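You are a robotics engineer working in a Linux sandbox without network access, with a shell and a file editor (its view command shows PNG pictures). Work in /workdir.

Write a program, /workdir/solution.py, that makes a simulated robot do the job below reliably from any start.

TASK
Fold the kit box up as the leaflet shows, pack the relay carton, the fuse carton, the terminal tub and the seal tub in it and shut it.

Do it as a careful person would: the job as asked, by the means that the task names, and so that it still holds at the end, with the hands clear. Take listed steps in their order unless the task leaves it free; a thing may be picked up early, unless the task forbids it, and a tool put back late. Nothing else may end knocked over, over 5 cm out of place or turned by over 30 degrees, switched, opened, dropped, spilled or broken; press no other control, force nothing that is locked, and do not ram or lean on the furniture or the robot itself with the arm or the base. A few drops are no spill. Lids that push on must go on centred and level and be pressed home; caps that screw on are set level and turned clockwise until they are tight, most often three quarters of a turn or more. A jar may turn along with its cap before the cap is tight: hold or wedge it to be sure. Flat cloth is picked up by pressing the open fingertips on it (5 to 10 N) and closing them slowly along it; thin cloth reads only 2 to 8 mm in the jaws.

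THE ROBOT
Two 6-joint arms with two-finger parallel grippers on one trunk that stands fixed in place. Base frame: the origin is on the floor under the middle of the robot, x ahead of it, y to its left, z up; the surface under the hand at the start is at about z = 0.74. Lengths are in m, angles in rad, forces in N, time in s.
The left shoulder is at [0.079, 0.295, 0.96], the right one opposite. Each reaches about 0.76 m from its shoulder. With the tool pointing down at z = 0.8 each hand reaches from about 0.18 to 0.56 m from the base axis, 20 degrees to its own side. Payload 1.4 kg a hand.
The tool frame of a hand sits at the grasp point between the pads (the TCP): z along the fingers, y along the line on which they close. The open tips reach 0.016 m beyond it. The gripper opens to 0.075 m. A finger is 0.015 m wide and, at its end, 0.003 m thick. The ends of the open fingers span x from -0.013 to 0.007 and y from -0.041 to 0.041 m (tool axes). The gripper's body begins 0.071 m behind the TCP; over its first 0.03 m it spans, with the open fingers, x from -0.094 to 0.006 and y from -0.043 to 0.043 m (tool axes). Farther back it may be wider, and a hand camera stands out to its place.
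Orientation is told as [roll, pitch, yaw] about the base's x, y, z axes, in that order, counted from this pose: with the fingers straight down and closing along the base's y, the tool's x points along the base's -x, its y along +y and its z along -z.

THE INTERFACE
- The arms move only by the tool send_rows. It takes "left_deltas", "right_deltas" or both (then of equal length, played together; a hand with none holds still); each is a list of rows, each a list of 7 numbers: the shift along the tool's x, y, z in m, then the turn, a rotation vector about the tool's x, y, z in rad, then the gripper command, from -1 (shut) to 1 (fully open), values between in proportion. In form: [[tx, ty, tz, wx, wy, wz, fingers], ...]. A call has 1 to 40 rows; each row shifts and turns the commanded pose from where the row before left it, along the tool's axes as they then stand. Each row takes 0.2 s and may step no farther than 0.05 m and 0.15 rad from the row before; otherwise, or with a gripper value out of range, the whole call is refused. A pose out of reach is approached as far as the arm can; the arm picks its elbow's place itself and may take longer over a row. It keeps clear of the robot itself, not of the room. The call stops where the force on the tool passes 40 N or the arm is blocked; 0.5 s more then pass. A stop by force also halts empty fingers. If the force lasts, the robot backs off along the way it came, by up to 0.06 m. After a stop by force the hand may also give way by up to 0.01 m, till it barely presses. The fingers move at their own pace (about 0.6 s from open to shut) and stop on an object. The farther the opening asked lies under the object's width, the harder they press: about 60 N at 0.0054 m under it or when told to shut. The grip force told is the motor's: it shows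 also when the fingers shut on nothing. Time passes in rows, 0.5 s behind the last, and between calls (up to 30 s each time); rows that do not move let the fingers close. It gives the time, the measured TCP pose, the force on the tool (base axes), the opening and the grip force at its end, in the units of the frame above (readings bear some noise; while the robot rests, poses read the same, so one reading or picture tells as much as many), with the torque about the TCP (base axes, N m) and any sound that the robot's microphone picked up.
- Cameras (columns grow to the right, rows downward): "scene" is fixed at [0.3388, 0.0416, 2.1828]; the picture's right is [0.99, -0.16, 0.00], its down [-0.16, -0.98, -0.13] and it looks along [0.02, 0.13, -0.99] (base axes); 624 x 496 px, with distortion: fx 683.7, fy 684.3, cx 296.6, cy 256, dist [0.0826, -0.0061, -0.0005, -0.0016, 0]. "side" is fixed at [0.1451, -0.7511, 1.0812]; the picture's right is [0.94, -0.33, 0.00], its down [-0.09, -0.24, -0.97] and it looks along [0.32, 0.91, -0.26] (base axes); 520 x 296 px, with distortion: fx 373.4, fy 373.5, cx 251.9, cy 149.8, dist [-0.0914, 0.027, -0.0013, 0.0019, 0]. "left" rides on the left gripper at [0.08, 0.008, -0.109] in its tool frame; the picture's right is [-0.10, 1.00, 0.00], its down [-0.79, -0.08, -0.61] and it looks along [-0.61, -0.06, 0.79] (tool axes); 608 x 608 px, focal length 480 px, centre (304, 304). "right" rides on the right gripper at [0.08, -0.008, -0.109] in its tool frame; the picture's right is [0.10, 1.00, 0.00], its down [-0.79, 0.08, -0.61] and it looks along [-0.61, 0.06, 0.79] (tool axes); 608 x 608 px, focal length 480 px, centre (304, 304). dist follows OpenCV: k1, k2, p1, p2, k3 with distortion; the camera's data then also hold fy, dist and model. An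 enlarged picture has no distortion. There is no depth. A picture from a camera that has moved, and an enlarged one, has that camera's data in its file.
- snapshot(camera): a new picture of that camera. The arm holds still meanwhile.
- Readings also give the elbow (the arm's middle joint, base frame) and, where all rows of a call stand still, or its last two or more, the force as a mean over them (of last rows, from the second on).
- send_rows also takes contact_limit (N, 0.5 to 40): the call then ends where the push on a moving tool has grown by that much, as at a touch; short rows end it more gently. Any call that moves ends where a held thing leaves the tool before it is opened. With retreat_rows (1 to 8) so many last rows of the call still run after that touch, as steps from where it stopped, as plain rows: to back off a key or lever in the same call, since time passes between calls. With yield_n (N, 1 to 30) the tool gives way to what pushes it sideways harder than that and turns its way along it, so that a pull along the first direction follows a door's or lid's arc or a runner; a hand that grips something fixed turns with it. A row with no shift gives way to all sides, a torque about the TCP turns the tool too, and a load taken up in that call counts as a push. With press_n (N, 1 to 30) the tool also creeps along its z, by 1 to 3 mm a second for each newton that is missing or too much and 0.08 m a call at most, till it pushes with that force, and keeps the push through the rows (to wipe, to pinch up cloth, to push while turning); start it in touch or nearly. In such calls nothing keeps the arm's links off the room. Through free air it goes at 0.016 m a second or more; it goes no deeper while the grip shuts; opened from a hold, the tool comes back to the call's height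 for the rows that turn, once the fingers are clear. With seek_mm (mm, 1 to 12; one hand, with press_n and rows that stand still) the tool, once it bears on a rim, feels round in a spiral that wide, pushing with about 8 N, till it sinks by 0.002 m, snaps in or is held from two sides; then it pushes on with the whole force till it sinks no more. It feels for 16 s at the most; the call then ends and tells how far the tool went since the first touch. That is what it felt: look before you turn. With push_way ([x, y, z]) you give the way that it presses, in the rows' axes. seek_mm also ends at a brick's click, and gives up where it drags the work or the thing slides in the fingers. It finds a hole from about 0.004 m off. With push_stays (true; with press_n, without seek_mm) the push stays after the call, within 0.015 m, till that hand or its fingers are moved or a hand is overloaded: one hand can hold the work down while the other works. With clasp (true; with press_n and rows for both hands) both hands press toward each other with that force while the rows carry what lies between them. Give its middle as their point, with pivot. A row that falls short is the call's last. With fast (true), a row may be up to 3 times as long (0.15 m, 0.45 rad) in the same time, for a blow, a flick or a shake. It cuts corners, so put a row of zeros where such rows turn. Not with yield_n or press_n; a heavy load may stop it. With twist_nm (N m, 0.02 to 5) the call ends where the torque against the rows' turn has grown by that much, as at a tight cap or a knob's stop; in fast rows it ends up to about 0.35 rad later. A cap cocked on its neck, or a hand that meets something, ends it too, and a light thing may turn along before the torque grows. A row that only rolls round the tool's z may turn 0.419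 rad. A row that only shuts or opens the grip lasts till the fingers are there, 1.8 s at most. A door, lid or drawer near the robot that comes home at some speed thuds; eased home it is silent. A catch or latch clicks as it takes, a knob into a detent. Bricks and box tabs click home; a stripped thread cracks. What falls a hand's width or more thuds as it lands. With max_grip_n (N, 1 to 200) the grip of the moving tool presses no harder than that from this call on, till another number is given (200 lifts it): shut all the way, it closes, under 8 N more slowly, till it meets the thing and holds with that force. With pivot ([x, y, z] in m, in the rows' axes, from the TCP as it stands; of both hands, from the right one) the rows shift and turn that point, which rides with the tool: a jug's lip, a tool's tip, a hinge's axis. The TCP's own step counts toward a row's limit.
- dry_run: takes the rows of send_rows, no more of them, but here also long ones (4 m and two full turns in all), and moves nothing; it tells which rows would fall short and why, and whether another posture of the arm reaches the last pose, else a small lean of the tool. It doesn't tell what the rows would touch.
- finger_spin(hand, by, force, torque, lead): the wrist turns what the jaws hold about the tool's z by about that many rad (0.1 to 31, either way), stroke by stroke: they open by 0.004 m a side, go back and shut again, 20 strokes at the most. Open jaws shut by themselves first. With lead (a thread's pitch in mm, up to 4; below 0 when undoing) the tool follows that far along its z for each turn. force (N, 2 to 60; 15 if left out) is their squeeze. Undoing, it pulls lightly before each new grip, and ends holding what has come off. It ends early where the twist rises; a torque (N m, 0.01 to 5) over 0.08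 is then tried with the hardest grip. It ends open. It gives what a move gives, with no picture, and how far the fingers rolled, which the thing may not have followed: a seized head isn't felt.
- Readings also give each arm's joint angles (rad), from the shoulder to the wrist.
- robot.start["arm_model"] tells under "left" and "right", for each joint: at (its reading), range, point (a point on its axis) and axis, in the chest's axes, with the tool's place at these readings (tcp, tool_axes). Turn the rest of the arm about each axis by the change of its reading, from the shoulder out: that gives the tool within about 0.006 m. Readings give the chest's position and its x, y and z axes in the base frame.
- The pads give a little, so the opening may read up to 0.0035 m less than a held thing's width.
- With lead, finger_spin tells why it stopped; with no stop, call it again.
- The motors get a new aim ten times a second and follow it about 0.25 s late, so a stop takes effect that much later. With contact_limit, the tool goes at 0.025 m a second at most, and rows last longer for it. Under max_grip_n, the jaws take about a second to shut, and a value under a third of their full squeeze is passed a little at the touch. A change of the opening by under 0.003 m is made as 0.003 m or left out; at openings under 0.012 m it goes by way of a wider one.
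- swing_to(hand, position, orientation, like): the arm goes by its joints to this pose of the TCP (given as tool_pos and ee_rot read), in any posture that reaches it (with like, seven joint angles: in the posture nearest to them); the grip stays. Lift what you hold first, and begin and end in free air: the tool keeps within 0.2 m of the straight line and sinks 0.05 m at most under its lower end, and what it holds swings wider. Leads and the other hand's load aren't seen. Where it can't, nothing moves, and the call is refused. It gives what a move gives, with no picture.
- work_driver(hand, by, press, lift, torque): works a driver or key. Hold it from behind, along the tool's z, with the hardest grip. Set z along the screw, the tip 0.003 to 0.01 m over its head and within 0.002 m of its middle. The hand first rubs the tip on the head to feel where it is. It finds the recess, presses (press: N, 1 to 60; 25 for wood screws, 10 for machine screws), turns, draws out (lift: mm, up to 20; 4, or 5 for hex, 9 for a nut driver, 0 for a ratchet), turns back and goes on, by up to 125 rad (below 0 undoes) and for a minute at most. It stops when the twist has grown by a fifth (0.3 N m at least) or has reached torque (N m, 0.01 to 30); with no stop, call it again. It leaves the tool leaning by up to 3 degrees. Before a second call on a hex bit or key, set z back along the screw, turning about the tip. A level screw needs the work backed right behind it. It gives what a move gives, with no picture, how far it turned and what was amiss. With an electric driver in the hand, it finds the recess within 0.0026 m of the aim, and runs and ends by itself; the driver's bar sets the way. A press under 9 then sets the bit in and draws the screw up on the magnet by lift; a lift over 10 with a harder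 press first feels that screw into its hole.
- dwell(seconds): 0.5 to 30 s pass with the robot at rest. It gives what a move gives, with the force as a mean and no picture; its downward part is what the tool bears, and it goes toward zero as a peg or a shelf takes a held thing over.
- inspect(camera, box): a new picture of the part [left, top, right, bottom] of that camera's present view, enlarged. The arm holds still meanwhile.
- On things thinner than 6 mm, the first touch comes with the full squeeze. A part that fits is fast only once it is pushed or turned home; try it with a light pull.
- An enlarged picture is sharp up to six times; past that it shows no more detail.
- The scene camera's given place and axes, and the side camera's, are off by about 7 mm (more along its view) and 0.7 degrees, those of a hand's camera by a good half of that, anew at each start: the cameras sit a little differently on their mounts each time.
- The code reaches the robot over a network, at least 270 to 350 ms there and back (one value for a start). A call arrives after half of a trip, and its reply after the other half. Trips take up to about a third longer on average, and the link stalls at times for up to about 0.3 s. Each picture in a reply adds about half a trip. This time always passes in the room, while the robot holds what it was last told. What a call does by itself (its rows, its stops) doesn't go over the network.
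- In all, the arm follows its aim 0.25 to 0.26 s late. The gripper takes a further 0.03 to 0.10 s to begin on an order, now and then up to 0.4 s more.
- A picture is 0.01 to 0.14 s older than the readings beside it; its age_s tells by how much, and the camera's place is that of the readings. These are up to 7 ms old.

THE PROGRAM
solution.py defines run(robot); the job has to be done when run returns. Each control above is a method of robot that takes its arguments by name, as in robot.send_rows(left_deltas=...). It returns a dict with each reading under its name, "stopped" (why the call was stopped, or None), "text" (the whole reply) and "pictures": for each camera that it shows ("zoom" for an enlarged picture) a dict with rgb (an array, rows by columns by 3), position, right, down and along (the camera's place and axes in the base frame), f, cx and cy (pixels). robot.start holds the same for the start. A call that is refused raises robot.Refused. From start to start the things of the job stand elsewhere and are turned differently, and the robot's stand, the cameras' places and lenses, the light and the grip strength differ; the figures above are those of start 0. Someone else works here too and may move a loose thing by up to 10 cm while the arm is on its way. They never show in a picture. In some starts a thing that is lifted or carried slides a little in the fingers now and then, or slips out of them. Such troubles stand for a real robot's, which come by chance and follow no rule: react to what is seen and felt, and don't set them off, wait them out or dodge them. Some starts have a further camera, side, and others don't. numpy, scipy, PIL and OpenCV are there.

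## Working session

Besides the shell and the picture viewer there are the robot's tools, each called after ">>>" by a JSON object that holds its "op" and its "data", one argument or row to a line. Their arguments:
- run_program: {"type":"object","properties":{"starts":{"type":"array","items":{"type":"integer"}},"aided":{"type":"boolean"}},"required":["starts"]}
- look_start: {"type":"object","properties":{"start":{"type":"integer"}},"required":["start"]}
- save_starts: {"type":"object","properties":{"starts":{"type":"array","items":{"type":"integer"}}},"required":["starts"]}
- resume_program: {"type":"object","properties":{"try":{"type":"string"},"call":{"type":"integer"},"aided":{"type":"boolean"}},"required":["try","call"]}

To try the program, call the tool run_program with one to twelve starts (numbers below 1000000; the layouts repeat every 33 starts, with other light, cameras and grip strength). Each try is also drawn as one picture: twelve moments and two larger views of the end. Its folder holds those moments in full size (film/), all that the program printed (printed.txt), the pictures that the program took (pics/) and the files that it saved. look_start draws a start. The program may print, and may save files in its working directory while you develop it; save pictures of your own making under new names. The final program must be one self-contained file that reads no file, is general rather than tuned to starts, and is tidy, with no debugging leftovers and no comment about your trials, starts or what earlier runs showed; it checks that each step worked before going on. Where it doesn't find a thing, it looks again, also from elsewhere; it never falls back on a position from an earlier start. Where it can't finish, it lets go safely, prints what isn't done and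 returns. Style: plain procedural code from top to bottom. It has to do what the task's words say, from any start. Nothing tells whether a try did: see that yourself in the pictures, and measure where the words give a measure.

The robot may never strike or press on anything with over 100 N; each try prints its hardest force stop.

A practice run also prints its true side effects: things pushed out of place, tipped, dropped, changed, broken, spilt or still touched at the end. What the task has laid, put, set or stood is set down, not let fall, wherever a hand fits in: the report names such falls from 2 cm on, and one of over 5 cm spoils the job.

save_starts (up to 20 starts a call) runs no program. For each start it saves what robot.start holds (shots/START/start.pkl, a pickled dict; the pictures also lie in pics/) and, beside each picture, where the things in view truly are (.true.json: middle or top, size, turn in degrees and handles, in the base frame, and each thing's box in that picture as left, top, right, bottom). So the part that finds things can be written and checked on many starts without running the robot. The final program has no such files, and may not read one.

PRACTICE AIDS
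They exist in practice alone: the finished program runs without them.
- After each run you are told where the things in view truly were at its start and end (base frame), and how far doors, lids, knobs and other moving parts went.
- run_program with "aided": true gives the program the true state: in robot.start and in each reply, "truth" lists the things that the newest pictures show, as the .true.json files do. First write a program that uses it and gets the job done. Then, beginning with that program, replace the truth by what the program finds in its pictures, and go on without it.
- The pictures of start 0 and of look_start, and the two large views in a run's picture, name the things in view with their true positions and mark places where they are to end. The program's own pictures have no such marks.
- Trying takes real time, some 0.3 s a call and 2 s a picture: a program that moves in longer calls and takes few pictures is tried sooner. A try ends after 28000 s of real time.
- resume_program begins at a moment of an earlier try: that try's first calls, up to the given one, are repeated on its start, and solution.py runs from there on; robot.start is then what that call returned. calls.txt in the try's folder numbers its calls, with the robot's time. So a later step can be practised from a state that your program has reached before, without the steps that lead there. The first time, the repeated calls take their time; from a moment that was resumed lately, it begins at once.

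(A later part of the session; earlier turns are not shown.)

```bash
cd /workdir; cat dev/core.py
```

```text
import collections
import types
import cv2
import numpy as np
from scipy.ndimage import map_coordinates
from scipy.spatial import cKDTree
from scipy.spatial.transform import Rotation

S = types.SimpleNamespace()
HANDS = ('left', 'right')
TABLE = 0.74
MM = 0.001
DEG = np.pi / 180


class Unfinished(Exception):
    """A step could not be done."""


# ---------------------------------------------------------------- poses

def rx(a):
    c, s = np.cos(a), np.sin(a)
    return np.array([[1, 0, 0], [0, c, -s], [0, s, c]])


def ry(a):
    c, s = np.cos(a), np.sin(a)
    return np.array([[c, 0, s], [0, 1, 0], [-s, 0, c]])


def rz(a):
    c, s = np.cos(a), np.sin(a)
    return np.array([[c, -s, 0], [s, c, 0], [0, 0, 1]])


def rotmat(v):
    return cv2.Rodrigues(np.array(v, float))[0]


def rotvec(R):
    return Rotation.from_matrix(R).as_rotvec()


def frame(R=np.eye(3), p=(0, 0, 0)):
    M = np.eye(4)
    M[:3, :3], M[:3, 3] = R, p
    return M


def inv(M):
    return frame(M[:3, :3].T, -M[:3, :3].T @ M[:3, 3])


def apply(M, p):
    return np.asarray(p, float) @ M[:3, :3].T + M[:3, 3]


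def shifted(M, d):
    return frame(M[:3, :3], M[:3, 3] + d)


def between(A, B, s):
    turn = rotvec(A[:3, :3].T @ B[:3, :3])
    return frame(A[:3, :3] @ rotmat(s * turn), A[:3, 3] + s * (B[:3, 3] - A[:3, 3]))


def apart(A, B):
    return np.linalg.norm(A[:3, 3] - B[:3, 3]), np.linalg.norm(rotvec(A[:3, :3].T @ B[:3, :3]))


def unit(v):
    return v / np.maximum(np.linalg.norm(v, axis=-1, keepdims=True), 1e-12)


def wrap(a):
    return (a + np.pi) % (2 * np.pi) - np.pi


# ---------------------------------------------------------------- the arms
# Joint angles count from "upper arm upright, forearm level, tool down", alike for both arms.

DOWN = np.diag([-1.0, 1, -1])
SHOULDER = {'left': np.array([0.06, 0.3, 0.96]), 'right': np.array([0.06, -0.3, 0.96])}
Q_LOW = np.array([-2.0, -1.535, -1.535, -3.106, -1.535, -2.059])
Q_HIGH = np.array([2.0, 2.059, 1.483, -0.035, 1.535, 2.059]) + [0, 0, 0, 0, 0, 0]
UPPER, FORE = 0.264, np.hypot(0.245, 0.06)
WRIST_TO_TCP = np.array([-0.044, 0, -0.1663])
FRICTION_LAG = np.array([0.004, 0.013, 0.008, 0.005, 0.008, 0.006])
STIFFNESS = np.array([72.0, 75, 70, 8.7, 9, 9])
PLAY = 0.003
TIP = frame(p=(0.001, 0, 0.016))


def links(hand, q):
    """Tool pose, and a point and the axis of each joint."""
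    R1 = rz(q[0])
    p2 = SHOULDER[hand] + R1 @ [0.02, 0, 0]
    p3 = p2 + R1 @ ry(q[1]) @ [0, 0, UPPER]
    p4 = p3 + R1 @ ry(q[1] + q[2]) @ [0.245, 0, 0.06]
    R4 = R1 @ ry(q[1] + q[2] + q[3])
    wrist = p4 + R4 @ [0, 0, -0.074]
    R6 = R4 @ rx(-q[4]) @ rz(-q[5])
    points = np.array([SHOULDER[hand], p2, p3, p4, wrist, wrist])
    axes = np.array([R1[:, 2], R1[:, 1], R1[:, 1], R1[:, 1], -R4[:, 0], -R6[:, 2]])
    return frame(R6 @ DOWN, wrist + R6 @ WRIST_TO_TCP), points, axes


def fk(hand, q):
    return links(hand, q)[0]


def ik(hand, M):
    R6 = M[:3, :3] @ DOWN
    w = M[:3, 3] - R6 @ WRIST_TO_TCP - SHOULDER[hand]
    q1 = np.arctan2(w[1], w[0])
    L = rz(-q1) @ R6
    pitch, side, roll = np.arctan2(L[0, 2], L[2, 2]), np.arcsin(np.clip(L[1, 2], -1, 1)), -np.arctan2(L[1, 0], L[1, 1])
    x, z = np.hypot(w[0], w[1]) - 0.02 + 0.074 * np.sin(pitch), w[2] + 0.074 * np.cos(pitch)
    d = np.hypot(x, z)
    q2 = np.arctan2(x, z) - np.arccos(np.clip((UPPER ** 2 + d * d - FORE ** 2) / (2 * UPPER * d), -1, 1))
    elbow = np.arccos(np.clip((UPPER ** 2 + FORE ** 2 - d * d) / (2 * UPPER * FORE), -1, 1))
    q3 = np.pi - elbow - np.arctan2(0.245, 0.06)
    return np.array([q1, q2, q3, pitch - q2 - q3, side, roll])


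def push_torques(hand, q, force):
    """The joint torques with which the fingertips push with this force."""
    M, points, axes = links(hand, q)
    return np.cross(axes, apply(M, TIP[:3, 3]) - points) @ force


def weight_torques(hand, q):
    M, points, axes = links(hand, q)
    centres = np.array([(points[1] + points[2]) / 2, (points[2] + points[3]) / 2, points[3], points[4],
                        apply(M, [-0.044, 0, -0.1])])
    loads = 9.8 * np.array([1.5, 1.0, 0.45, 0.35, 0.8])
    moments = [loads[max(j - 1, 0):] @ (centres[max(j - 1, 0):] - points[j]) for j in range(6)]
    return np.array([m[0] * a[1] - m[1] * a[0] for m, a in zip(moments, axes)])


# ---------------------------------------------------------------- the blank (mm; +y points to the lid)

def mirrored(outline):
    return [(-x, y) for x, y in outline[::-1]]


def both_halves(outline):
    return outline + mirrored(outline)


CARD = 0.003
SIDE = [(86.5, -63.2), (129.3, -63.2), (129.3, 63.2), (86.5, 63.2)]
FRONT_EAR = [(89.3, -63.2), (89.3, -118), (117.3, -118), (127.2, -98.4), (127.2, -63.2)]
BACK_EAR = [(89.3, 63.2), (127.2, 63.2), (127.2, 93.8), (117.3, 113.4), (89.3, 113.4)]
WING = [(82.2, 116), (88.5, 117.3), (95.5, 121.8), (103, 129.7), (110, 141), (116.6, 154.2), (116.6, 212.5), (82.2, 226)]
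SLOT = [(29.2, -61.3), (29.2, -56.8), (65.6, -56.8), (65.6, -61.3)]
PANELS = {  # parent, a point of the crease, its axis, outline
    'base': ('base', (0, 0), (0, 0), both_halves([(86.5, -66.5), (86.5, 66.5)])),
    'rside': ('base', (86.5, 0), (0, -1), SIDE),
    'lside': ('base', (-86.5, 0), (0, 1), mirrored(SIDE)),
    'rfe': ('rside', (0, -63.2), (-1, 0), FRONT_EAR),
    'lfe': ('lside', (0, -63.2), (-1, 0), mirrored(FRONT_EAR)),
    'rbe': ('rside', (0, 63.2), (1, 0), BACK_EAR),
    'lbe': ('lside', (0, 63.2), (1, 0), mirrored(BACK_EAR)),
    'front': ('base', (0, -66.5), (-1, 0), both_halves([(87.6, -109.5), (87.6, -71), (86.3, -66.5)])),
    'top': ('front', (0, -109.5), (-1, 0), both_halves([(83.4, -116.4), (83.4, -109.5)])),
    'inner': ('top', (0, -116.4), (-1, 0), both_halves([(29.9, -156.2), (31.8, -159.2), (62.8, -159.2),
                                                        (64.9, -156.2), (80.5, -156.2), (83.4, -116.4)])),
    'back': ('base', (0, 66.5), (1, 0), both_halves([(86.2, 66.5), (86.2, 109.8)])),
    'lid': ('back', (0, 109.8), (1, 0), both_halves([(82.2, 109.8), (82.2, 232.7)])),
    'rwing': ('lid', (82.2, 0), (0, -1), WING),
    'lwing': ('lid', (-82.2, 0), (0, 1), mirrored(WING)),
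    'flap': ('lid', (0, 232.7), (1, 0), both_halves([(77, 232.7), (65.5, 267.3)])),
}
NAMES = list(PANELS)
PARENT = [NAMES.index(p[0]) for p in PANELS.values()]
CREASE_AT = np.array([(*p[1], 0) for p in PANELS.values()]) * MM
CREASE_AXIS = np.array([(*p[2], 0) for p in PANELS.values()], float)
OUTLINES = [np.array(p[3]) * MM for p in PANELS.values()]
SLOTS = [np.array(SLOT) * MM, np.array(mirrored(SLOT)) * MM]
CARRIED_BY = np.zeros((len(NAMES), len(NAMES)))
for _i in range(1, len(NAMES)):
    CARRIED_BY[_i] = CARRIED_BY[PARENT[_i]]
    CARRIED_BY[_i, _i] = 1


def panel_frames(B, angles):
    """For each panel, the map from the flat blank to the room."""
    F = [B]
    for i in range(1, len(NAMES)):
        R = rotmat(CREASE_AXIS[i] * angles[i - 1])
        F.append(F[PARENT[i]] @ frame(R, CREASE_AT[i] - R @ CREASE_AT[i]))
    return np.array(F)


def rim_points(step):
    panel, point, normal = [], [], []
    for i, outline in list(enumerate(OUTLINES)) + [(0, slot) for slot in SLOTS]:
        for a, b in zip(outline, np.roll(outline, -1, 0)):
            n = max(1, int(np.linalg.norm(b - a) / step))
            along = unit(b - a)
            for s in (np.arange(n) + 0.5) / n:
                panel.append(i)
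                point.append([*(a + s * (b - a)), 0])
                normal.append([along[1], -along[0], 0])
    return np.array(panel), np.array(point), np.array(normal)


RIM_PANEL, RIM_POINT, RIM_NORMAL = rim_points(0.002)


def within(outline, xy):
    a, b = outline[None], np.roll(outline, -1, 0)[None]
    x, y = xy[:, :1], xy[:, 1:2]
    crossing = a[..., 0] + (b[..., 0] - a[..., 0]) * (y - a[..., 1]) / (b[..., 1] - a[..., 1] + 1e-15)
    return (((a[..., 1] > y) != (b[..., 1] > y)) & (x < crossing)).sum(1) % 2 == 1


def first_hit(F, eye, X):
    """Share of the way from the eye to each point at which card is met (inf: none)."""
    best = np.full(len(X), np.inf)
    for i, outline in enumerate(OUTLINES):
        o, d = apply(inv(F[i]), eye), (X - eye) @ F[i, :3, :3]
        low, high = outline.min(0), outline.max(0)
        for z in (-CARD / 2, 0, CARD / 2):
            s = (z - o[2]) / (d[:, 2] + 1e-12)
            xy = o[:2] + s[:, None] * d[:, :2]
            k = np.nonzero((s > 0) & (s < best) & (xy > low).all(1) & (xy < high).all(1))[0]
            k = k[within(outline, xy[k])]
            if i == 0:
                k = k[~(within(SLOTS[0], xy[k]) | within(SLOTS[1], xy[k]))]
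            best[k] = s[k]
    return best


# ---------------------------------------------------------------- what is estimated
# One Gaussian holds the box's pose, its fold angles, the scene camera's error and the arms' errors.

BOX, FOLDS, SCENE = slice(0, 6), slice(6, 20), slice(20, 26)
ARM = {'left': slice(26, 59), 'right': slice(59, 92)}
MOUNT, OFFSET, SAG, SLACK, LENS, WANDER = (slice(0, 6), slice(6, 12), slice(12, 15), slice(15, 21), slice(21, 27),
                                           slice(27, 33))
WANDER_SIGMA = 0.002


def start_estimate():
    mean, sigma = np.zeros(33), np.zeros(33)
    sigma[MOUNT] = [0.02, 0.02, 0.01, 0.01, 0.01, 0.005]
    sigma[OFFSET] = [0.02, 0.02, 0.02, 0.07, 0.04, 0.06]
    mean[SAG], sigma[SAG] = [0, 0.004, 0.008], [0.002, 0.003, 0.006]
    mean[SLACK], sigma[SLACK] = [0.003, 0.001, 0.001, 0.001, 0.002, 0.0015], 0.0012
    sigma[LENS] = [0.003] * 3 + [0.006] * 3
    sigma[WANDER] = WANDER_SIGMA
    S.x = np.r_[0.4, 0, TABLE + CARD / 2, np.zeros(23), mean, mean]
    S.P = np.diag(np.r_[1, 1, 1e-4, 1e-3, 1e-3, 1, [0.003] * 14, [0.006] * 3 + [0.01] * 3, sigma, sigma] ** 2)


def box_pose(x=None):
    x = S.x if x is None else x
    return frame(rotmat([x[3], x[4], 0]) @ rz(x[5]), x[:3])


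def fold(name):
    return S.x[5 + NAMES.index(name)] / DEG


def expect(name, degrees, doubt):
    """Forget what is known of a fold, and expect it about here."""
    i = 5 + NAMES.index(name)
    S.P[i, :] = S.P[:, i] = 0
    S.x[i], S.P[i, i] = degrees * DEG, (doubt * DEG) ** 2


def box_may_have_moved(shift, turn):
    for i, doubt in ((0, shift), (1, shift), (5, turn)):
        S.P[i, i] += doubt ** 2


def joint_errors(e, hand, q, slack):
    sag = np.r_[0, e[SAG], 0, 0] * weight_torques(hand, q)
    return e[OFFSET] + e[WANDER] + sag - e[SLACK] * slack


def mount(e):
    return frame(rotmat(e[MOUNT][3:]), e[MOUNT][:3])


def tool(hand, x=None):
    """Where the tool truly is."""
    e, q = (S.x if x is None else x)[ARM[hand]], S.q[hand]
    return mount(e) @ fk(hand, q + joint_errors(e, hand, q, S.slack[hand]))


def tip(hand):
    """The tool's frame, moved to the middle between the fingertips."""
    return tool(hand) @ TIP


def joints_for(hand, M, slack=np.zeros(6)):
    """The joint readings that truly put the fingertips at M."""
    e = S.x[ARM[hand]]
    true = ik(hand, inv(mount(e)) @ M @ inv(TIP))
    return true - joint_errors(e, hand, true - e[OFFSET], slack)


def camera_pose(camera, picture, x):
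    u, _, v = np.linalg.svd(np.stack([picture['right'], picture['down'], picture['along']], 1))
    told = frame(u @ v, picture['position'])
    if camera == 'scene':
        return told @ frame(rotmat(x[SCENE][3:]), x[SCENE][:3])
    lens = x[ARM[camera]][LENS]
    return tool(camera, x) @ CAMERA_ON_TOOL[camera] @ frame(rotmat(lens[3:]), lens[:3])


def camera_on_tool(side):
    along = unit(np.array([-0.6092, -0.0596 * side, 0.7908]))
    right = unit(np.cross([0, 0, 1], along)) * -1
    return frame(np.stack([right, np.cross(along, right), along], 1), [0.0801, 0.0078 * side, -0.1092])


CAMERA_ON_TOOL = {'left': camera_on_tool(1), 'right': camera_on_tool(-1)}


def camera_jacobian(camera, picture, x):
    C, J = camera_pose(camera, picture, x), np.zeros((6, len(x)))
    block = SCENE if camera == 'scene' else ARM[camera]
    for i in range(block.start, block.stop):
        moved = x.copy()
        moved[i] += 1e-5
        D = camera_pose(camera, picture, moved)
        W = D[:3, :3] @ C[:3, :3].T
        J[:, i] = np.r_[D[:3, 3] - C[:3, 3], W[2, 1], W[0, 2], W[1, 0]] / 1e-5
    return J


def project(picture, C, X):
    c = (X - C[:3, 3]) @ C[:3, :3]
    z = np.maximum(c[..., 2], 1e-3)
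    x, y = c[..., 0] / z, c[..., 1] / z
    if 'dist' in picture:
        k1, k2, p1, p2, k3 = picture['dist']
        r = np.minimum(x * x + y * y, 1.5)
        g = 1 + r * (k1 + r * (k2 + r * k3))
        x, y = x * g + 2 * p1 * x * y + p2 * (r + 2 * x * x), y * g + p1 * (r + 2 * y * y) + 2 * p2 * x * y
    return np.stack([picture['cx'] + picture['f'] * x, picture['cy'] + picture.get('fy', picture['f']) * y], -1) - 0.5


def fuse(H, residual):
    """Kalman update with residuals that are scaled to unit noise."""
    gain = S.P @ H.T @ np.linalg.inv(H @ S.P @ H.T + np.eye(len(H)))
    S.x = S.x + gain @ residual
    S.P = S.P - gain @ H @ S.P
    S.P = (S.P + S.P.T) / 2


# ---------------------------------------------------------------- pictures

def hues(camera, picture):
    """Smoothed picture, its log red/green and blue/green with the colour cast taken out, and its brightness."""
    image = cv2.GaussianBlur(picture['rgb'].astype(np.float32), (0, 0), 0.8)
    red, blue = (np.log((image[..., k] + 4) / (image[..., 1] + 4)) for k in (0, 2))
    bench = (red < -0.13) & (red > -0.42) & (abs(blue + 0.17) < 0.2) & (image[..., 1] > 55)
    if bench.mean() > 0.08:
        S.cast[camera] = np.median(red[bench]) + 0.25, np.median(blue[bench]) + 0.18, np.median(image[..., 1][bench])
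    cast = S.cast.get(camera, (0, 0, 100))
    return image, red - cast[0], blue - cast[1], image[..., 1] / cast[2]


def gripper_parts(width):
    """The gripper as convex lumps of points in the tool's frame."""
    def lump(xs, ys, zs):
        return np.array([(x, y, z) for x in xs for y in ys for z in zs], float)
    parts = [lump((-101, 7), (-44, 44), (-66, -92)), lump((-76, -12), (-32, 32), (-92, -200)),
             lump((-15, 100), (-22, 22), (-112, -140))]
    cuts = [(16, -5, 2.2), (-12, -30, 7), (-30, -46, 13), (-44, -62, 19), (-57, -96, 27), (-68, -98, 33)]
    for side in (-1, 1):
        inner = side * width / MM / 2
        for pair in zip(cuts, cuts[1:]):
            parts.append(np.vstack([lump((x, 7), (inner, inner + side * thick), (z,)) for z, x, thick in pair]))
    return [part * MM for part in parts]


def hands_mask(camera, picture, C):
    mask = np.zeros(picture['rgb'].shape[:2], np.uint8)
    for hand in HANDS:
        parts = gripper_parts(S.now[hand + '_gripper_width'])
        for part in parts[:1] + parts[3:] if hand == camera else parts:
            X = apply(tool(hand), part)
            depth = (X - C[:3, 3]) @ C[:3, 2]
            if depth.min() > 0.01:
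                hull = cv2.convexHull(project(picture, C, X).round().astype(np.int32))
                cv2.fillConvexPoly(mask, hull, 1)
                cv2.polylines(mask, [hull], True, 1, int(2 + 0.004 * picture['f'] / depth.mean()))
    return mask > 0
< truncated lines 396-412 >
...h = cv2.GaussianBlur(np.clip(red, -0.25, 0.25), (0, 0), 1.3)
    n = -unit(np.stack([cv2.Sobel(smooth, -1, 1, 0)[ys, xs], cv2.Sobel(smooth, -1, 0, 1)[ys, xs]], 1))
    u = np.stack([xs, ys], 1) + 0.5 * n
    keep = ((sample(card.astype(np.float32), u - 3 * n) > 0.5) & (sample(red, u + 3 * n) < -0.08)
            & ~hands_mask(camera, picture, C)[ys, xs] & (u > 4).all(1) & (u < np.array(red.shape[::-1]) - 5).all(1))
    u, n = u[keep][::2], n[keep][::2]
    steps = np.arange(-3, 3.1, 0.5)
    profile = sample(image[..., 0] - image[..., 1] * np.exp(S.cast.get(camera, (0,))[0] - 0.25),
                     u[:, None] + steps[None, :, None] * n[:, None])
    share = ((profile - profile[:, -1:]) / np.maximum(profile[:, :1] - profile[:, -1:], 1)).clip(0, 1)
    return u + (0.5 * share.sum(1) - 3.25)[:, None] * n, n


def outline_in_view(picture, C, F):
    """The box's silhouette: points in the room, their panels, their pixels and their normals in the picture."""
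    eye, R = C[:3, 3], F[RIM_PANEL, :3, :3]
    X = np.einsum('nij,nj->ni', R, RIM_POINT) + F[RIM_PANEL, :3, 3]
    N, Z = np.einsum('nij,nj->ni', R, RIM_NORMAL), R[:, :, 2]
    view = eye - X
    X = X - Z * (CARD / 2 * np.sign((view * Z).sum(1) * (view * N).sum(1)))[:, None]
    along = np.cross(Z, N)
    out = unit(np.cross(along, view))
    out *= np.sign((out * N).sum(1))[:, None]
    u = project(picture, C, X)
    size = np.array(picture['rgb'].shape[1::-1])
    k = np.nonzero((u > -80).all(1) & (u < size + 80).all(1) & (-view @ C[:3, 2] > 0.03))[0]
    k = k[np.isinf(first_hit(F, eye, X[k] + 0.0005 * out[k]))]
    n = unit(project(picture, C, X[k] + MM * along[k]) - u[k])[:, ::-1] * [1, -1]
    n *= np.sign(((project(picture, C, X[k] + MM * out[k]) - u[k]) * n).sum(1))[:, None]
    return X[k], RIM_PANEL[k], u[k], n


def edge_rows(picture, C, F, X, panel, n, J_camera):
    """How far each edge point moves along its normal with each estimated figure."""
    g = np.stack([((project(picture, C, X + 1e-5 * e) - project(picture, C, X)) * n).sum(1) / 1e-5 for e in np.eye(3)], 1)
    H = -np.c_[g, np.cross(X - C[:3, 3], g)] @ J_camera
    H[:, BOX] = np.c_[g, np.cross(X - F[0, :3, 3], g)]
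    for i in range(1, len(NAMES)):
        arm = X - apply(F[i], CREASE_AT[i])
        H[:, 5 + i] = CARRIED_BY[panel, i] * (np.cross(arm, g) @ (F[i, :3, :3] @ CREASE_AXIS[i]))
    return H


def match_view(camera, picture, edges, x, reaches):
    """Pull the estimate onto the edges of one picture. Gives it, its covariance and the share of edges explained."""
    points, normals = edges
    prior = np.linalg.inv(S.P + 1e-14 * np.eye(len(x)))
    J_camera = camera_jacobian(camera, picture, x)
    info, good = prior, np.zeros(len(points))
    for reach in reaches:
        C, F = camera_pose(camera, picture, x), panel_frames(box_pose(x), x[FOLDS])
        X, panel, u, n = outline_in_view(picture, C, F)
        if len(X) < 5 or len(points) < 5:
            return x, S.P, 0.0
        pixel = picture['f'] * MM / ((X - C[:3, 3]) @ C[:3, 2])
        bend = 2 * max(reach, 3) * np.median(pixel)
        far, k = cKDTree(np.c_[u, bend * n]).query(np.c_[points, bend * normals])
        miss = ((points - u[k]) * n[k]).sum(1)
        scale = np.maximum(reach * pixel[k], 1.0)
        near = far < 2.5 * scale + 1.5 * pixel[k] + 0.2 * bend
        H = edge_rows(picture, C, F, X, panel, n, J_camera)[k]
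        noise = (0.4 ** 2 + (0.25 * pixel[k]) ** 2 + (0.15 * scale) ** 2) * (4 + 4 * pixel[k])
        step = np.zeros(len(x))
        for _ in range(3):
            good = near / (1 + ((miss - H @ step) / scale) ** 2) ** 2
            info = prior + (H.T * (good / noise)) @ H
            step = np.linalg.solve(info, (H.T * (good / noise)) @ miss + prior @ (S.x - x))
        x = x + step
    P = np.linalg.inv(info)
    return x, (P + P.T) / 2, good.mean()


def absorb(camera, picture, reach=6.0, tries=1, least=0.45):
    """Update the estimate from a picture; reach is how far (mm) its edges may lie from where they are expected."""
    edges = card_edges(camera, picture, camera_pose(camera, picture, S.x))
    reaches = list(np.geomspace(reach, 1.0, max(3, int(3.5 * np.log(reach))))) + [0.8, 0.8]
    best = None
    for k in range(tries):
        guess = S.x if k == 0 else S.rng.multivariate_normal(S.x, S.P, check_valid='ignore')
        result = match_view(camera, picture, edges, guess, reaches)
        best = result if best is None or result[2] > best[2] else best
        if best[2] > 0.75:
            break
    S.last_fit = best[2], len(edges[0])
    if best[2] < least:
        return False
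    S.x, S.P = best[:2]
    return True


def take(camera):
    reply = S.robot.snapshot(camera=camera)
    note(reply)
    return reply['pictures'][camera]


def take_close(centre, radius):
    """An enlarged picture from the scene camera of the place about a point."""
    whole = S.scene
    C = camera_pose('scene', whole, S.x)
    u = project(whole, C, np.asarray(centre, float))
    half = radius * whole['f'] / np.linalg.norm(centre - C[:3, 3])
    size = np.array(whole['rgb'].shape[1::-1])
    half = np.minimum(half * size / size.min(), size / 2)
    u = np.clip(u, half, size - half)
    reply = S.robot.inspect(camera='scene', box=[int(v) for v in np.r_[u - half, u + half]])
    note(reply)
    return reply['pictures']['zoom']


def look(camera, reach=6.0, tries=1):
    picture = take_close(apply(box_pose(), [0, 0.05, 0]), 0.23) if camera == 'scene' else take(camera)
    return absorb(camera, picture, reach, tries)


def plan_view(camera, picture, z, centre, radius, step):
    """Pixels of a level square at height z; rows run along y and columns along x."""
    ticks = np.arange(-radius, radius, step)
    X = np.stack([*np.meshgrid(centre[0] + ticks, centre[1] + ticks), np.full((len(ticks),) * 2, z)], -1)
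    return project(picture, camera_pose(camera, picture, S.x), X).astype(np.float32), X


def search_blank(picture):
    """Find the flat blank anywhere on the bench. Gives how well it fits, from 0 to 1."""
    step, half = 0.003, 95
    _, red, blue, light = hues('scene', picture)
    vote = card_mask(red, blue, light) * 1.0 - ((red < -0.12) & (light > 0.4))
    u, X = plan_view('scene', picture, TABLE, (0.42, 0), 0.66, step)
    votes = cv2.remap(vote.astype(np.float32), u, None, cv2.INTER_LINEAR)
    best = (-np.inf,)
    for yaw in np.arange(-180, 180, 3) * DEG:
        shape = np.zeros((2 * half + 1,) * 2, np.float32)
        for outline in OUTLINES:
            cv2.fillPoly(shape, [(outline @ rz(yaw)[:2, :2].T / step + half).round().astype(np.int32)], 1)
        shape = 2 * shape - cv2.dilate(shape, np.ones((11, 11)))
        _, score, _, at = cv2.minMaxLoc(cv2.matchTemplate(votes, shape / abs(shape).sum(), cv2.TM_CCORR))
        best = max(best, (score, yaw, *X[at[1] + half, at[0] + half, :2]))
    for i, value, doubt in ((0, best[2], 0.02), (1, best[3], 0.02), (5, best[1], 0.1)):
        S.P[i, :] = S.P[:, i] = 0
        S.x[i], S.P[i, i] = value, doubt ** 2
    return best[0]


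def absorb_fingertips(hand, picture):
    """Tie the hand camera to the open fingertips that it sees."""
    image = cv2.GaussianBlur(picture['rgb'].astype(np.float32).max(2), (0, 0), 0.8)
    rows, residual = [], []
    for side in (-1, 1):
        corner = np.array([0.0063, side * (S.now[hand + '_gripper_width'] / 2 + 0.0011), 0.0154])

        def pixel(lens):
            return project(picture, CAMERA_ON_TOOL[hand] @ frame(rotmat(lens[3:]), lens[:3]), corner)
        lens = S.x[ARM[hand]][LENS]
        left, top = (pixel(np.zeros(6)) - [60, 55]).astype(int)
        window = image[top:top + 130, left:left + 120]
        level = (np.percentile(window, 8) + np.percentile(window, 70)) / 2
        dark = cv2.morphologyEx((window < level).astype(np.uint8), cv2.MORPH_OPEN, np.ones((3, 3)))
        _, labels, stats, _ = cv2.connectedComponentsWithStats(dark)
        ys, xs = np.nonzero(labels == 1 + stats[1:, cv2.CC_STAT_AREA].argmax())
        if not 5 < ys.min() < 110 or not 15 < (ys == ys.min() + 20).sum() < 40:
            return False
        seen = np.array([left + xs[ys < ys.min() + 4].mean(), top + ys.min()])
        H = np.zeros((2, len(S.x)))
        H[:, ARM[hand]][:, LENS] = np.stack([(pixel(lens + 1e-5 * e) - pixel(lens)) / 1e-5 for e in np.eye(6)], 1)
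        rows.append(H / 0.6)
        residual.append((seen - pixel(lens)) / 0.6)
    H, residual = np.vstack(rows), np.concatenate(residual)
    if residual @ np.linalg.solve(H @ S.P @ H.T + np.eye(4), residual) > 25:
        return False
    fuse(H, residual)
    return True


# ---------------------------------------------------------------- moving

def told_pose(reply, hand):
    return frame(Rotation.from_euler('xyz', reply[hand + '_ee_rot']).as_matrix() @ DOWN, reply[hand + '_tool_pos'])


def note(reply):
    """Take over the readings of a reply."""
    if 'left_tool_pos' not in reply:
        return
    S.now = reply
    for hand in HANDS:
        q = ik(hand, told_pose(reply, hand))
        moved = q - S.q[hand]
        S.q[hand] = q
        S.slack[hand] = np.clip(S.slack[hand] + moved / PLAY, -1, 1)
        keep = np.exp(-abs(moved).sum() / 0.5)
        i = np.arange(len(S.x))[ARM[hand]][WANDER]
        S.x[i] *= keep
        S.P[i, :] *= keep
        S.P[:, i] *= keep
        S.P[i, i] += (1 - keep ** 2) * WANDER_SIGMA ** 2


def begin(robot):
    S.robot, S.now, S.scene = robot, robot.start, robot.start['pictures']['scene']
    S.rng, S.cast = np.random.default_rng(0), {}
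    S.aim = {hand: told_pose(robot.start, hand) for hand in HANDS}
    S.q = {hand: ik(hand, S.aim[hand]) for hand in HANDS}
    S.slack = {hand: np.zeros(6) for hand in HANDS}
    S.goal, S.width = {}, {hand: 75 for hand in HANDS}
    start_estimate()


def play(aims, rest=0, **options):
    """Send each hand through its list of (commanded tool pose, opening). Gives why it was stopped, if it was."""
    tracks = {hand: [] for hand in aims}
    count = max(len(steps) for steps in aims.values())
    steps = {hand: [(S.aim[hand], 0)] + aims[hand] + aims[hand][-1:] * (count - len(aims[hand])) for hand in aims}
    for k in range(count):
        gaps = [apart(steps[hand][k][0], steps[hand][k + 1][0]) for hand in aims]
        n = int(max(max(d / 0.048, a / 0.14) for d, a in gaps)) + 1
        for hand in aims:
            (A, _), (B, width) = steps[hand][k:k + 2]
            tracks[hand] += [(between(A, B, (i + 1) / n), width) for i in range(n)]
    tracks = {hand: track + track[-1:] * rest for hand, track in tracks.items()}
    for first in range(0, len(next(iter(tracks.values()))), 40):
        rows = {}
        for hand, track in tracks.items():
            rows[hand + '_deltas'] = []
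            for M, width in track[first:first + 40]:
                D = inv(S.aim[hand]) @ M
                rows[hand + '_deltas'].append([float(v) for v in (*D[:3, 3], *rotvec(D[:3, :3]), width / 37.5 - 1)])
                S.aim[hand], S.width[hand] = M, width
        reply = S.robot.send_rows(**rows, **options)
        note(reply)
        for hand, track in tracks.items():
            lag = ik(hand, S.aim[hand]) - S.q[hand]
            way = np.array([ik(hand, M) for M, _ in track[first:first + 40]])
            S.slack[hand] = np.where(np.ptp(way, axis=0) > 0.03, np.clip(lag / FRICTION_LAG * 2, -1, 1), S.slack[hand])
            if reply['stopped'] or hand + ' hand out of reach' in reply['text']:
                S.aim[hand] = told_pose(reply, hand)
        if reply['stopped'] or 'out of reach' in reply['text']:
            return reply['stopped'] or 'out of reach'
    return None


Step = collections.namedtuple('Step', 'pose width force', defaults=[np.zeros(3)])


def present(hand):
    return S.goal.get(hand, Step(tip(hand), S.width[hand]))


def follow(paths, speed=0.15, turn=0.6, rest=1, **options):
    """Lead the fingertips along straight lines through the given steps, making up for the joints' friction and give."""
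    count = max(len(path) for path in paths.values())
    corners = {hand: [present(hand)] + path + path[-1:] * (count - len(path)) for hand, path in paths.items()}
    dense = {hand: [] for hand in paths}
    for k in range(count):
        seconds = 0
        for A, B in (c[k:k + 2] for c in corners.values()):
            far, angle = apart(A.pose, B.pose)
            seconds = max(seconds, far / speed, angle / turn, np.linalg.norm(B.force - A.force) / 20,
                          abs(B.width - A.width) / 100)
        n = int(seconds / 0.2) + 1
        for hand, c in corners.items():
            A, B = c[k:k + 2]
            dense[hand] += [Step(between(A.pose, B.pose, s), A.width + s * (B.width - A.width), A.force + s * (B.force - A.force))
                            for s in np.arange(1, n + 1) / n]
    aims = {}
    for hand, path in dense.items():
        before, lead, aims[hand] = joints_for(hand, corners[hand][0].pose), S.slack[hand].copy(), []
        for step in path:
            q = joints_for(hand, step.pose)
            lead = np.clip(lead + (q - before) / 0.002, -1, 1)
            give = push_torques(hand, q, step.force) / STIFFNESS
            aims[hand].append((fk(hand, q + give + lead * (FRICTION_LAG + S.x[ARM[hand]][SLACK])), np.clip(step.width, 0, 75)))
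            before = q
        S.goal[hand] = path[-1]
    stopped = play(aims, rest, **options)
    if stopped:
        for hand in paths:
            del S.goal[hand]
    return stopped


def settle(hands, tolerance=0.0008, rounds=5):
    """Nudge the joints until the fingertips rest at their goals. Gives the largest distance left."""
    for k in range(rounds + 1):
        misses = {hand: apart(tip(hand), present(hand).pose)[0] for hand in hands}
        aims = {}
        for hand in hands:
            if misses[hand] > tolerance:
                need = joints_for(hand, present(hand).pose, S.slack[hand]) - S.q[hand]
                lag = ik(hand, S.aim[hand]) - S.q[hand]
                way = np.sign(need)
                unstick = np.clip(0.8 * FRICTION_LAG - way * lag, 0, 1.6 * FRICTION_LAG) + (1 - way * S.slack[hand]) * S.x[ARM[hand]][SLACK]
                aims[hand] = [(fk(hand, S.q[hand] + lag + need + way * unstick * (abs(need) > 0.0015)), S.width[hand])]
        if not aims or k == rounds:
            return max(misses.values())
        play(aims, 1)


def set_grip(hand, width, **options):
    S.goal[hand] = present(hand)._replace(width=width)
    return play({hand: [(S.aim[hand], width)]}, **options)


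def attitude(camera, lean_to=0.0, lean=0.0):
    """Fingers down with the hand camera towards one bearing, then the hand leant towards another (degrees)."""
    axis = np.array([-np.sin(lean_to * DEG), np.cos(lean_to * DEG), 0])
    return rotmat(axis * lean * DEG) @ rz((camera - 180) * DEG) @ DOWN


def at(x, y, z, R):
    """A fingertip pose over the box: mm in the box's axes, z above the bench."""
    return frame(rz(S.x[5]), [S.x[0], S.x[1], TABLE]) @ frame(R, np.array([x, y, z]) * MM)
```

```bash
cd /workdir; sed -n 394,414p dev/core.py; cat dev/steps.py
```

```text
                cv2.polylines(mask, [hull], True, 1, int(2 + 0.004 * picture['f'] / depth.mean()))
    return mask > 0


def sample(image, points):
    return map_coordinates(image, [points[..., 1], points[..., 0]], order=1, mode='nearest')


def card_mask(red, blue, light):
    return (red > 0.06) & (red < 0.5) & (blue < -0.15) & (blue > -0.75) & (light > 0.25)


def card_edges(camera, picture, C):
    """Points, to a fraction of a pixel, where card meets bench, and the normals that point off the card."""
    image, red, blue, light = hues(camera, picture)
    card = card_mask(red, blue, light)
    warm = (cv2.GaussianBlur(red, (0, 0), 0.7) > 0).astype(np.uint8)
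    ys, xs = np.nonzero(warm - cv2.erode(warm, np.array([[0, 1, 0], [1, 1, 1], [0, 1, 0]], np.uint8)))
    smooth = cv2.GaussianBlur(np.clip(red, -0.25, 0.25), (0, 0), 1.3)
    n = -unit(np.stack([cv2.Sobel(smooth, -1, 1, 0)[ys, xs], cv2.Sobel(smooth, -1, 0, 1)[ys, xs]], 1))
    u = np.stack([xs, ys], 1) + 0.5 * n
import core
from core import *

SIGN = {'left': -1, 'right': 1}
OTHER = {'left': 'right', 'right': 'left'}
UP = np.array([0, 0, 1.0])


def sin(degrees):
    return np.sin(degrees * DEG)


def cos(degrees):
    return np.cos(degrees * DEG)


def step(hand, place, stance, width=0, pad=None, force=(0, 0, 0)):
    """A step in the box's axes (mm, degrees, N) as told for the right hand; the left hand's is its mirror image.

    With pad (a bearing), the place is not the middle between the tips but the tip of the finger on that side.
    """
    R = attitude(*stance)
    aside = 0 if pad is None else np.sign(R[:, 1] @ [cos(pad), sin(pad), 0]) * width / 2
    place = np.array(place) - aside * R[:, 1]
    mirror = np.diag([SIGN[hand], 1, 1])
    return Step(at(*mirror @ place, mirror @ R @ np.diag([1, SIGN[hand], 1])), width, rz(S.x[5]) @ mirror @ force)


def wait(seconds):
    note(S.robot.dwell(seconds=seconds))
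    core.trace('wait')


def hold_floor(hand, x, y, press=16, stance=(-90, 0, 28), check=True):
    high = max(18, (present(hand).pose[2, 3] - TABLE) / MM)
    follow({hand: [step(hand, (x, y, z), stance) for z in (high, 18)]})
    if check:
        look(hand)
    follow({hand: [step(hand, (x, y, 3), stance, force=(0, 0, -f)) for f in (0, press)]}, 0.04)


def lift_hand(hand, z=85):
    M, width, _ = present(hand)
    follow({hand: [Step(M, width), Step(shifted(M, UP * max(TABLE + z * MM - M[2, 3], 0)), width)]})


def stand_by(hand):
    lift_hand(hand)
    follow({hand: [step(hand, (170, 0, 85), (-90, 0, 15))]})


def edge_point(radius, angle, bite, lean):
    """Distance out and height of a fingertip whose pad bears on the edge of a flap (mm)."""
    slope = min(lean, 90 - angle)
    return (radius * cos(angle) + 1.5 * sin(angle) - bite * sin(slope),
            1.5 + radius * sin(angle) - 1.5 * cos(angle) - bite * cos(slope))


def reached(hand):
    """Where the fingertips are, in the terms of step()."""
    return (inv(at(0, 0, 0, np.eye(3))) @ core.tip(hand))[:3, 3] / MM * [SIGN[hand], 1, 1]


def prise_side(hand, grip=13):
    def P(x, z, force=(0, 0, 0)):
        return step(hand, (x, 0, z), (-90, 0, 6), 36, 0, force)
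    follow({hand: [P(140, 70), P(137, 9)]})
    look(hand)
    follow({hand: [P(135, 0, (0, 0, -4)), P(129, 0, (-grip, 0, -4))]}, 0.03, rest=2)
    for z in range(15, 40, 3):
        follow({hand: [P(129, z, (-grip, 0, 0))]}, 0.02, rest=0)
        if reached(hand)[2] > 22:
            break
    x, _, z = reached(hand) + [18, 0, 0]
    follow({hand: [P(x, z), P(x, 62), P(142, 62), P(142, 9)]}, 0.1)


def push_side(hand):
    def P(angle, push):
        lean = np.interp(angle, (20, 90, 150), (25, 15, 5))
        out, z = edge_point(43, angle, np.interp(angle, (5, 60, 110), (3, 7, 10)), lean)
        rise = min(lean, 90 - angle)
        return step(hand, (86.5 + out, 0, max(z, 0)), (-90, 0, lean), 36, 0, (-push * cos(rise), 0, push * sin(rise)))
    follow({hand: [step(hand, (x, 0, 0), (-90, 0, 25), 36, 0, (-f, 0, -3)) for x, f in ((139, 0), (129, 7))]}, 0.03, rest=2)
    follow({hand: [P(a, np.interp(a, (20, 45, 70, 120, 135, 150), (8, 4, 3, 3, 5, 9))) for a in range(10, 151, 10)]}, 0.035)
    wait(25)
    back = [P(a, 0) for a in range(135, 65, -15)]
    follow({hand: back + [step(hand, (108, 0, 70), (-90, 0, 15), 36, 0)]}, 0.05)
    expect(hand[0] + 'side', 85, 6)


def turn_ear(hand, end, last=132):
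    """Swing the front (end -1) or back (end 1) ear inward."""
    def P(angle, z=22, push=0):
        c, s = cos(angle), sin(angle)
        stance = (min(90 - angle, 45), 10, 18) if end < 0 else (-90, -40, 20)
        return step(hand, (90 - 36 * s + 6 * c, end * (63.2 + 36 * c + 6 * s), z), stance, force=(-push * c, -push * end * s, 0))
    follow({hand: [P(-25, 80), P(-25)]})
    look(hand)
    follow({hand: [P(angle, push=1) for angle in np.linspace(0, last, 10)]}, 0.04)
    wait(10)
    follow({hand: [P(last - 30), P(last - 60), P(last - 65, 80)]}, 0.06)
    expect(hand[0] + ('fe' if end < 0 else 'be'), 82, 8)


def walls_and_ears():
    hold_floor('left', 34, 0, 20)
    prise_side('right')
    push_side('right')
    stand_by('left')
    hold_floor('right', 34, 0, 20)
    prise_side('left')
    push_side('left')
    turn_ear('left', 1)
    turn_ear('left', -1)
    stand_by('left')
    stand_by('right')
    hold_floor('left', 34, 0)
    turn_ear('right', 1)
    turn_ear('right', -1)


def stance2(camera, sideways, back):
    """A stance from a lean to the hand's own side and a lean toward the front of the box."""
    return camera, np.arctan2(-back, sideways) / DEG, np.hypot(sideways, back)


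def prise_front(hand, grip=9):
    def P(y, z, force=(0, 0, 0), lean=25, x=12):
        return step(hand, (x, y, z + 1.5), stance2(0, 15, lean), 24, -90, force)
    follow({hand: [P(-165, 60, lean=10, x=130), P(-168, 30, lean=10), P(-164, 8, lean=10)]})
    look(hand)
    follow({hand: [P(-162, 0, (0, 0, -4), 10), P(-156, 0, (0, grip, -4), 10)]}, 0.03, rest=2)
    follow({hand: [P(-156, 0, (0, grip, 0), 10), P(-154, 18, (0, grip, 1), 10)]}, 0.03, rest=10)
    follow({hand: [P(-155, 10, (0, 4, 0), 10), P(-156, 5, (0, 1, 0), 10), P(-159, 4, lean=10), P(-168, 5, lean=10)]}, 0.02)
    follow({hand: [P(-164, 0, (0, 0, -3)), P(-156, 0, (0, 6, -3))]}, 0.03, rest=2)
    follow({hand: [P(y, z, (0, f, 2.5)) for y, z, f in ((-153, 18, 6), (-146, 32, 5), (-134, 46, 4), (-118, 60, 3))]}, 0.03, rest=5)
    follow({hand: [P(-134, 46), P(-152, 30), P(-170, 20)]}, 0.03)
    expect('front', 18, 6)


def hold_side(hand, press=18):
    """Pinch a side wall, set it upright and press the box down by it."""
    def P(x, z, width, lean, push=(0, 0, 0)):
        return step(hand, (x, -3, z), stance2(-90, lean, -11), width, force=push)
    follow({hand: [P(104, 85, 40, 10), P(94, 25, 40, 10)]})
    look(hand)
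    follow({hand: [P(86.5, 10, 24, 0), P(86.5, 4, 0, 0), P(86.5, 3, 0, 0, (-2, 0, -press))]}, 0.03, rest=2)
    expect(hand[0] + 'side', 90, 2)


def roll_point(front, top, inner, bite, lean):
    """Where a fingertip bears on the outside of the inner wall near its edge, and the slope of that contact."""
    angles = np.cumsum([front, top, inner])
    slope = min(lean, 90 - angles[2])
    y = -66.5 - cos(angles) @ [43, 6.9, 39.8] - 1.5 * sin(angles[2]) + bite * sin(slope)
    z = 1.5 + sin(angles) @ [43, 6.9, 39.8] - 1.5 * cos(angles[2]) - bite * cos(slope)
    return y, z, slope


ROLL = [  # front, top, inner, lean, opening, push
    (8, 0, 0, 25, 0, 0), (16, 4, 3, 25, 0, 5), (28, 7, 6, 25, 0, 4), (42, 7, 6, 25, 0, 3), (58, 6, 5, 22, 0, 2.5),
    (75, 6, 5, 18, 14, 2.5), (90, 8, 7, 12, 24, 3), (92, 18, 14, 8, 32, 7), (92, 42, 10, 4, 36, 5), (92, 66, 9, 0, 38, 5),
    (91, 85, 12, 0, 38, 8), (91, 92, 25, 0, 35, 11), (90, 92, 45, 0, 30, 7), (90, 92, 62, 0, 24, 3), (90, 90, 75, 0, 18, 1)]


def roll_front(hand, first=0, last=99):
    path = []
    for front, top, inner, lean, width, push in ROLL[first:last]:
        y, z, slope = roll_point(front, top, inner, 13, lean - 10)
        path.append(step(hand, (26, y - 3 * max(cos(slope), 0), max(z, 3)), stance2(0, 30 - 0.5 * lean, lean), width, 90,
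                         (0, push * cos(slope), push * sin(slope))))
    follow({hand: path}, 0.04)


def on_blank(name, place, **folds):
    """A point of a panel (mm, as told on the flat blank) and the panel's axes, in the box's axes, at these folds."""
    angles = S.x[FOLDS].copy()
    for key, degrees in folds.items():
        angles[NAMES.index(key) - 1] = degrees * DEG
    F = panel_frames(frame(p=(0, 0, CARD / 2)), angles)[NAMES.index(name)]
    return apply(F, np.array(place) * MM) / MM, F[:3, :3]


def posed(hand, place, R, width, force=(0, 0, 0)):
    mirror = np.diag([SIGN[hand], 1, 1])
    return Step(at(*mirror @ place, mirror @ R @ np.diag([1, SIGN[hand], 1])), width, rz(S.x[5]) @ mirror @ force)


def pinch(hand, name, place, bearing, camera, width, back_off=0, force=(0, 0, 0), **folds):
    """A step with the jaws about a panel's faces, the fingers pointing along a bearing of the flat blank."""
    point, axes = on_blank(name, (*place, 0), **folds)
    z = np.array([cos(bearing), sin(bearing), 0])
    x = camera * np.cross(UP, z)
    R = axes @ np.stack([x, np.cross(z, x), z], 1)
    return posed(hand, point - back_off * R[:, 2], R, width, force)


def shift_box(hand, x, y, yaw, rise):
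    """Carry the pinched box to another place on the bench, ending this high (mm)."""
    grip = inv(at(0, 0, 0, np.eye(3))) @ present(hand).pose
    S.x[0], S.x[1], S.x[5] = x, y, yaw * DEG
    follow({hand: [Step(at(0, 0, rise, np.eye(3)) @ grip, 0)]}, 0.05, 0.3)


def raise_lid(x, y, yaw):
    def wall(z, width):
        return step('left', (87, 20, z), stance2(-90, 0, 8), width)

    def under(back, lid, out=0, push=0):
        angle = back + lid
        point, _ = on_blank('lid', (96 + out, np.interp(angle, (30, 90), (168, 196)), -1.5), back=back, lid=lid)
        point += [0, 7 * sin(angle), -18 * max(cos(angle), 0)]
        point[2] = max(point[2], 2)
        return step('right', point, stance2(-90, 52, 12), 0, force=(0, -push * sin(angle), push * cos(angle)))
    follow({'left': [wall(85, 30), wall(55, 30)]})
    look('left')
    follow({'left': [wall(22, 30)]}, 0.08)
    set_grip('left', 0)
    follow({'left': [wall(57, 0)]}, 0.05)
    shift_box('left', x, y, yaw, 0)
    beside = under(0, 0, 45)
    follow({'right': [beside._replace(pose=shifted(beside.pose, UP * 0.08)), beside, under(0, 0)]}, 0.1)
    follow({'left': [wall(26, 0)]}, 0.05)
    set_grip('left', 30)
    follow({'left': [wall(70, 30)]})
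    hold_floor('left', 32, -12, 18, stance2(20, 26, 14), False)
    follow({'right': [under(b, 5, 0, f) for b, f in ((10, 3), (20, 3), (35, 2), (50, 1.5), (65, 1.5), (80, 1.5), (92, 2))]}, 0.05)
    follow({'right': [under(91, a, 0, f) for a, f in ((15, 4), (28, 4), (40, 3))]}, 0.05)
    wait(10)
    follow({'right': [under(b, a) for b, a in ((75, 30), (60, 24), (45, 15))] + [under(42, 12, 45)]}, 0.06)
    expect('back', 48, 6)
    expect('lid', 20, 6)


def sloped(slope):
    """The folds of back wall and lid when the lid is drawn from its rest to this slope."""
    extra = slope - fold('back') - fold('lid')
    return {'back': fold('back') + 0.6 * extra, 'lid': fold('lid') + 0.4 * extra}


def take_lid(hand, name, place, bearing, upright=86):
    """Put the open jaws about a panel of the leaning lid, draw the lid upright with them and shut them."""
    def P(slope, width, back_off=0):
        there, held = (pinch(hand, name, place, bearing, 1, width, **sloped(s), **{name: 0}).pose for s in (slope, upright))
        R = rz(-SIGN[hand] * 0.45 * (upright - slope) * DEG) @ held[:3, :3]
        return Step(frame(R, there[:3, 3] - back_off * MM * R[:, 2]), width)
    leaning = fold('back') + fold('lid')
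    follow({hand: [P(leaning - 2, 60, 55)]})
    look(hand)
    follow({hand: [P(leaning - 2, 60), P((leaning + upright) / 2, 44), P(upright, 16)]}, 0.07)
    set_grip(hand, 0)


def twist_flap(hand, last=114):
    def P(flap, slope, width=0, back_off=0):
        return pinch(hand, 'flap', (50, 251), 210, 1, width, back_off, **sloped(slope), flap=flap)
    take_lid(hand, 'flap', (50, 251), 210)
    follow({hand: [P(a, np.interp(a, (0, 20, 114), (86, 80, 54))) for a in np.linspace(0, last, 12)]}, 0.05, 0.4)
    wait(10)
    follow({hand: [P(last * 0.8, 60), P(last * 0.58, 68)]}, 0.05, 0.4)
    set_grip(hand, 24)
    follow({hand: [P(last * 0.58, 68, 24, 50)]}, 0.06)
    expect('flap', 0.58 * last, 8)
    expect('back', fold('back'), 6)
    expect('lid', fold('lid'), 6)


def twist_wings(last=113):
    def P(hand, wing, slope=86, width=0, back_off=0):
        return pinch(hand, 'rwing', (100, 178), 202, 1, width, back_off, **sloped(slope), rwing=wing)

    def both(pairs, **options):
        follow({hand: [P(hand, pair[k], **options) for pair in pairs] for k, hand in enumerate(HANDS)}, 0.05, 0.4)
    take_lid('right', 'rwing', (100, 178), 202)
    lift_hand('left')
    follow({'left': [step('left', (170, 0, 100), (-60, 0, 40)), P('left', 0, 86, 50, 55)]})
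    follow({'left': [P('left', 0, 86, 50), P('left', 0, 86, 16)]}, 0.07)
    set_grip('left', 0)
    both([(a, a) for a in (15, 30, 45)] + [(45, a) for a in np.linspace(60, last, 4)])
    wait(10)
    both([(60, 95), (78, 78), (95, 60), (last, 48)])
    wait(10)
    both([(95, 56), (80, 62), (64, 64)], slope=74)
    both([(64, 64)], slope=72, width=24)
    both([(64, 64)], slope=72, width=24, back_off=45)
    for name in ('lwing', 'rwing'):
        expect(name, 62, 8)
    expect('back', fold('back') - 3, 6)
    expect('lid', fold('lid'), 6)


def hem_wing(hand, gap=18, seconds=10):
    """Slide the jaws over the lid's edge from the side, so that they lay the wing over against the lid."""
    def P(x, front, width, push=0, drawn=0):
        point, _ = on_blank('lid', (x, 174, front - width / 2), **sloped(fold('back') + fold('lid') + drawn))
        there = posed(hand, point, np.eye(3), width, (-push, 0, 0))
        return there._replace(pose=frame(pinch(hand, 'lid', (0, 0), 202, 1, 0, **sloped(76)).pose[:3, :3], there.pose[:3, 3]))
    follow({hand: [P(135, 21, 32)]}, 0.1)
    look(hand)
    follow({hand: [P(102, 21, 32), P(94, 21, 32, 0, 1), P(87, 21, 32, 2, 8)]}, 0.03)
    follow({hand: [P(80, 21, 32, 4, 8), P(68, 22, 29, 5, 7)]}, 0.03)
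    follow({hand: [P(56, 24, 26, 5, 10)]}, 0.03, rest=2)
    follow({hand: [P(55, gap - 1.5, gap, 3, 12)]}, 0.03)
    wait(seconds)
    follow({hand: [P(55, 28, 32, 0, 8), P(80, 26, 34, 0, 3), P(135, 24, 34)]}, 0.05)
    expect(hand[0] + 'wing', 85, 10)
    expect('back', fold('back'), 4)
    expect('lid', fold('lid'), 4)


def hold_tray(hand):
    hold_floor(hand, 32, -12, 18, stance2(20, 26, 14), False)


def hold_corner(hand, x=76, press=14):
    def P(z, force=0):
        return step(hand, (x, -62, z), stance2(0, 36, 26), force=(0, 0, -force))
    follow({hand: [P(85), P(60)]})
    follow({hand: [P(46), P(46, press)]}, 0.04)


def on_lid(hand, back, lid, push=0, x=60, along=75, clear=0):
    slope = back + lid
    point, axes = on_blank('lid', (x, 109.8 + along, -1.5 - clear - np.interp(slope, (100, 180), (7, 2))), back=back, lid=lid)
    return step(hand, point, stance2(-90, np.interp(slope, (100, 180), (52, 35)), 12), force=push * axes[:, 2])


def fork(hand, back, lid, x, along, behind=0, push=0, down=0, drive=0, width=25, bearing=None, slope=None):
    """The open jaws astride the lid's side edge: one finger behind the lid, the other on the wing."""
    point, axes = on_blank('lid', (x, 109.8 + along, width / 2 - 1.5 - behind), back=back, lid=lid)
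    bearing = bearing or np.interp(back + lid, (60, 150), (200, 220))
    turned = pinch(hand, 'lid', (0, 0), bearing, 1, 0, back=slope or np.interp(back + lid, (60, 150), (76, 124)), lid=0).pose
    there = posed(hand, point, np.eye(3), width, drive * axes[:, 2] - [push, 0, down])
    return there._replace(pose=frame(turned[:3, :3], there.pose[:3, 3]))


def guide_wings(path, **options):
    follow({hand: [fork(hand, *p, **options) for p in path] for hand in HANDS}, 0.03, rest=2)
```

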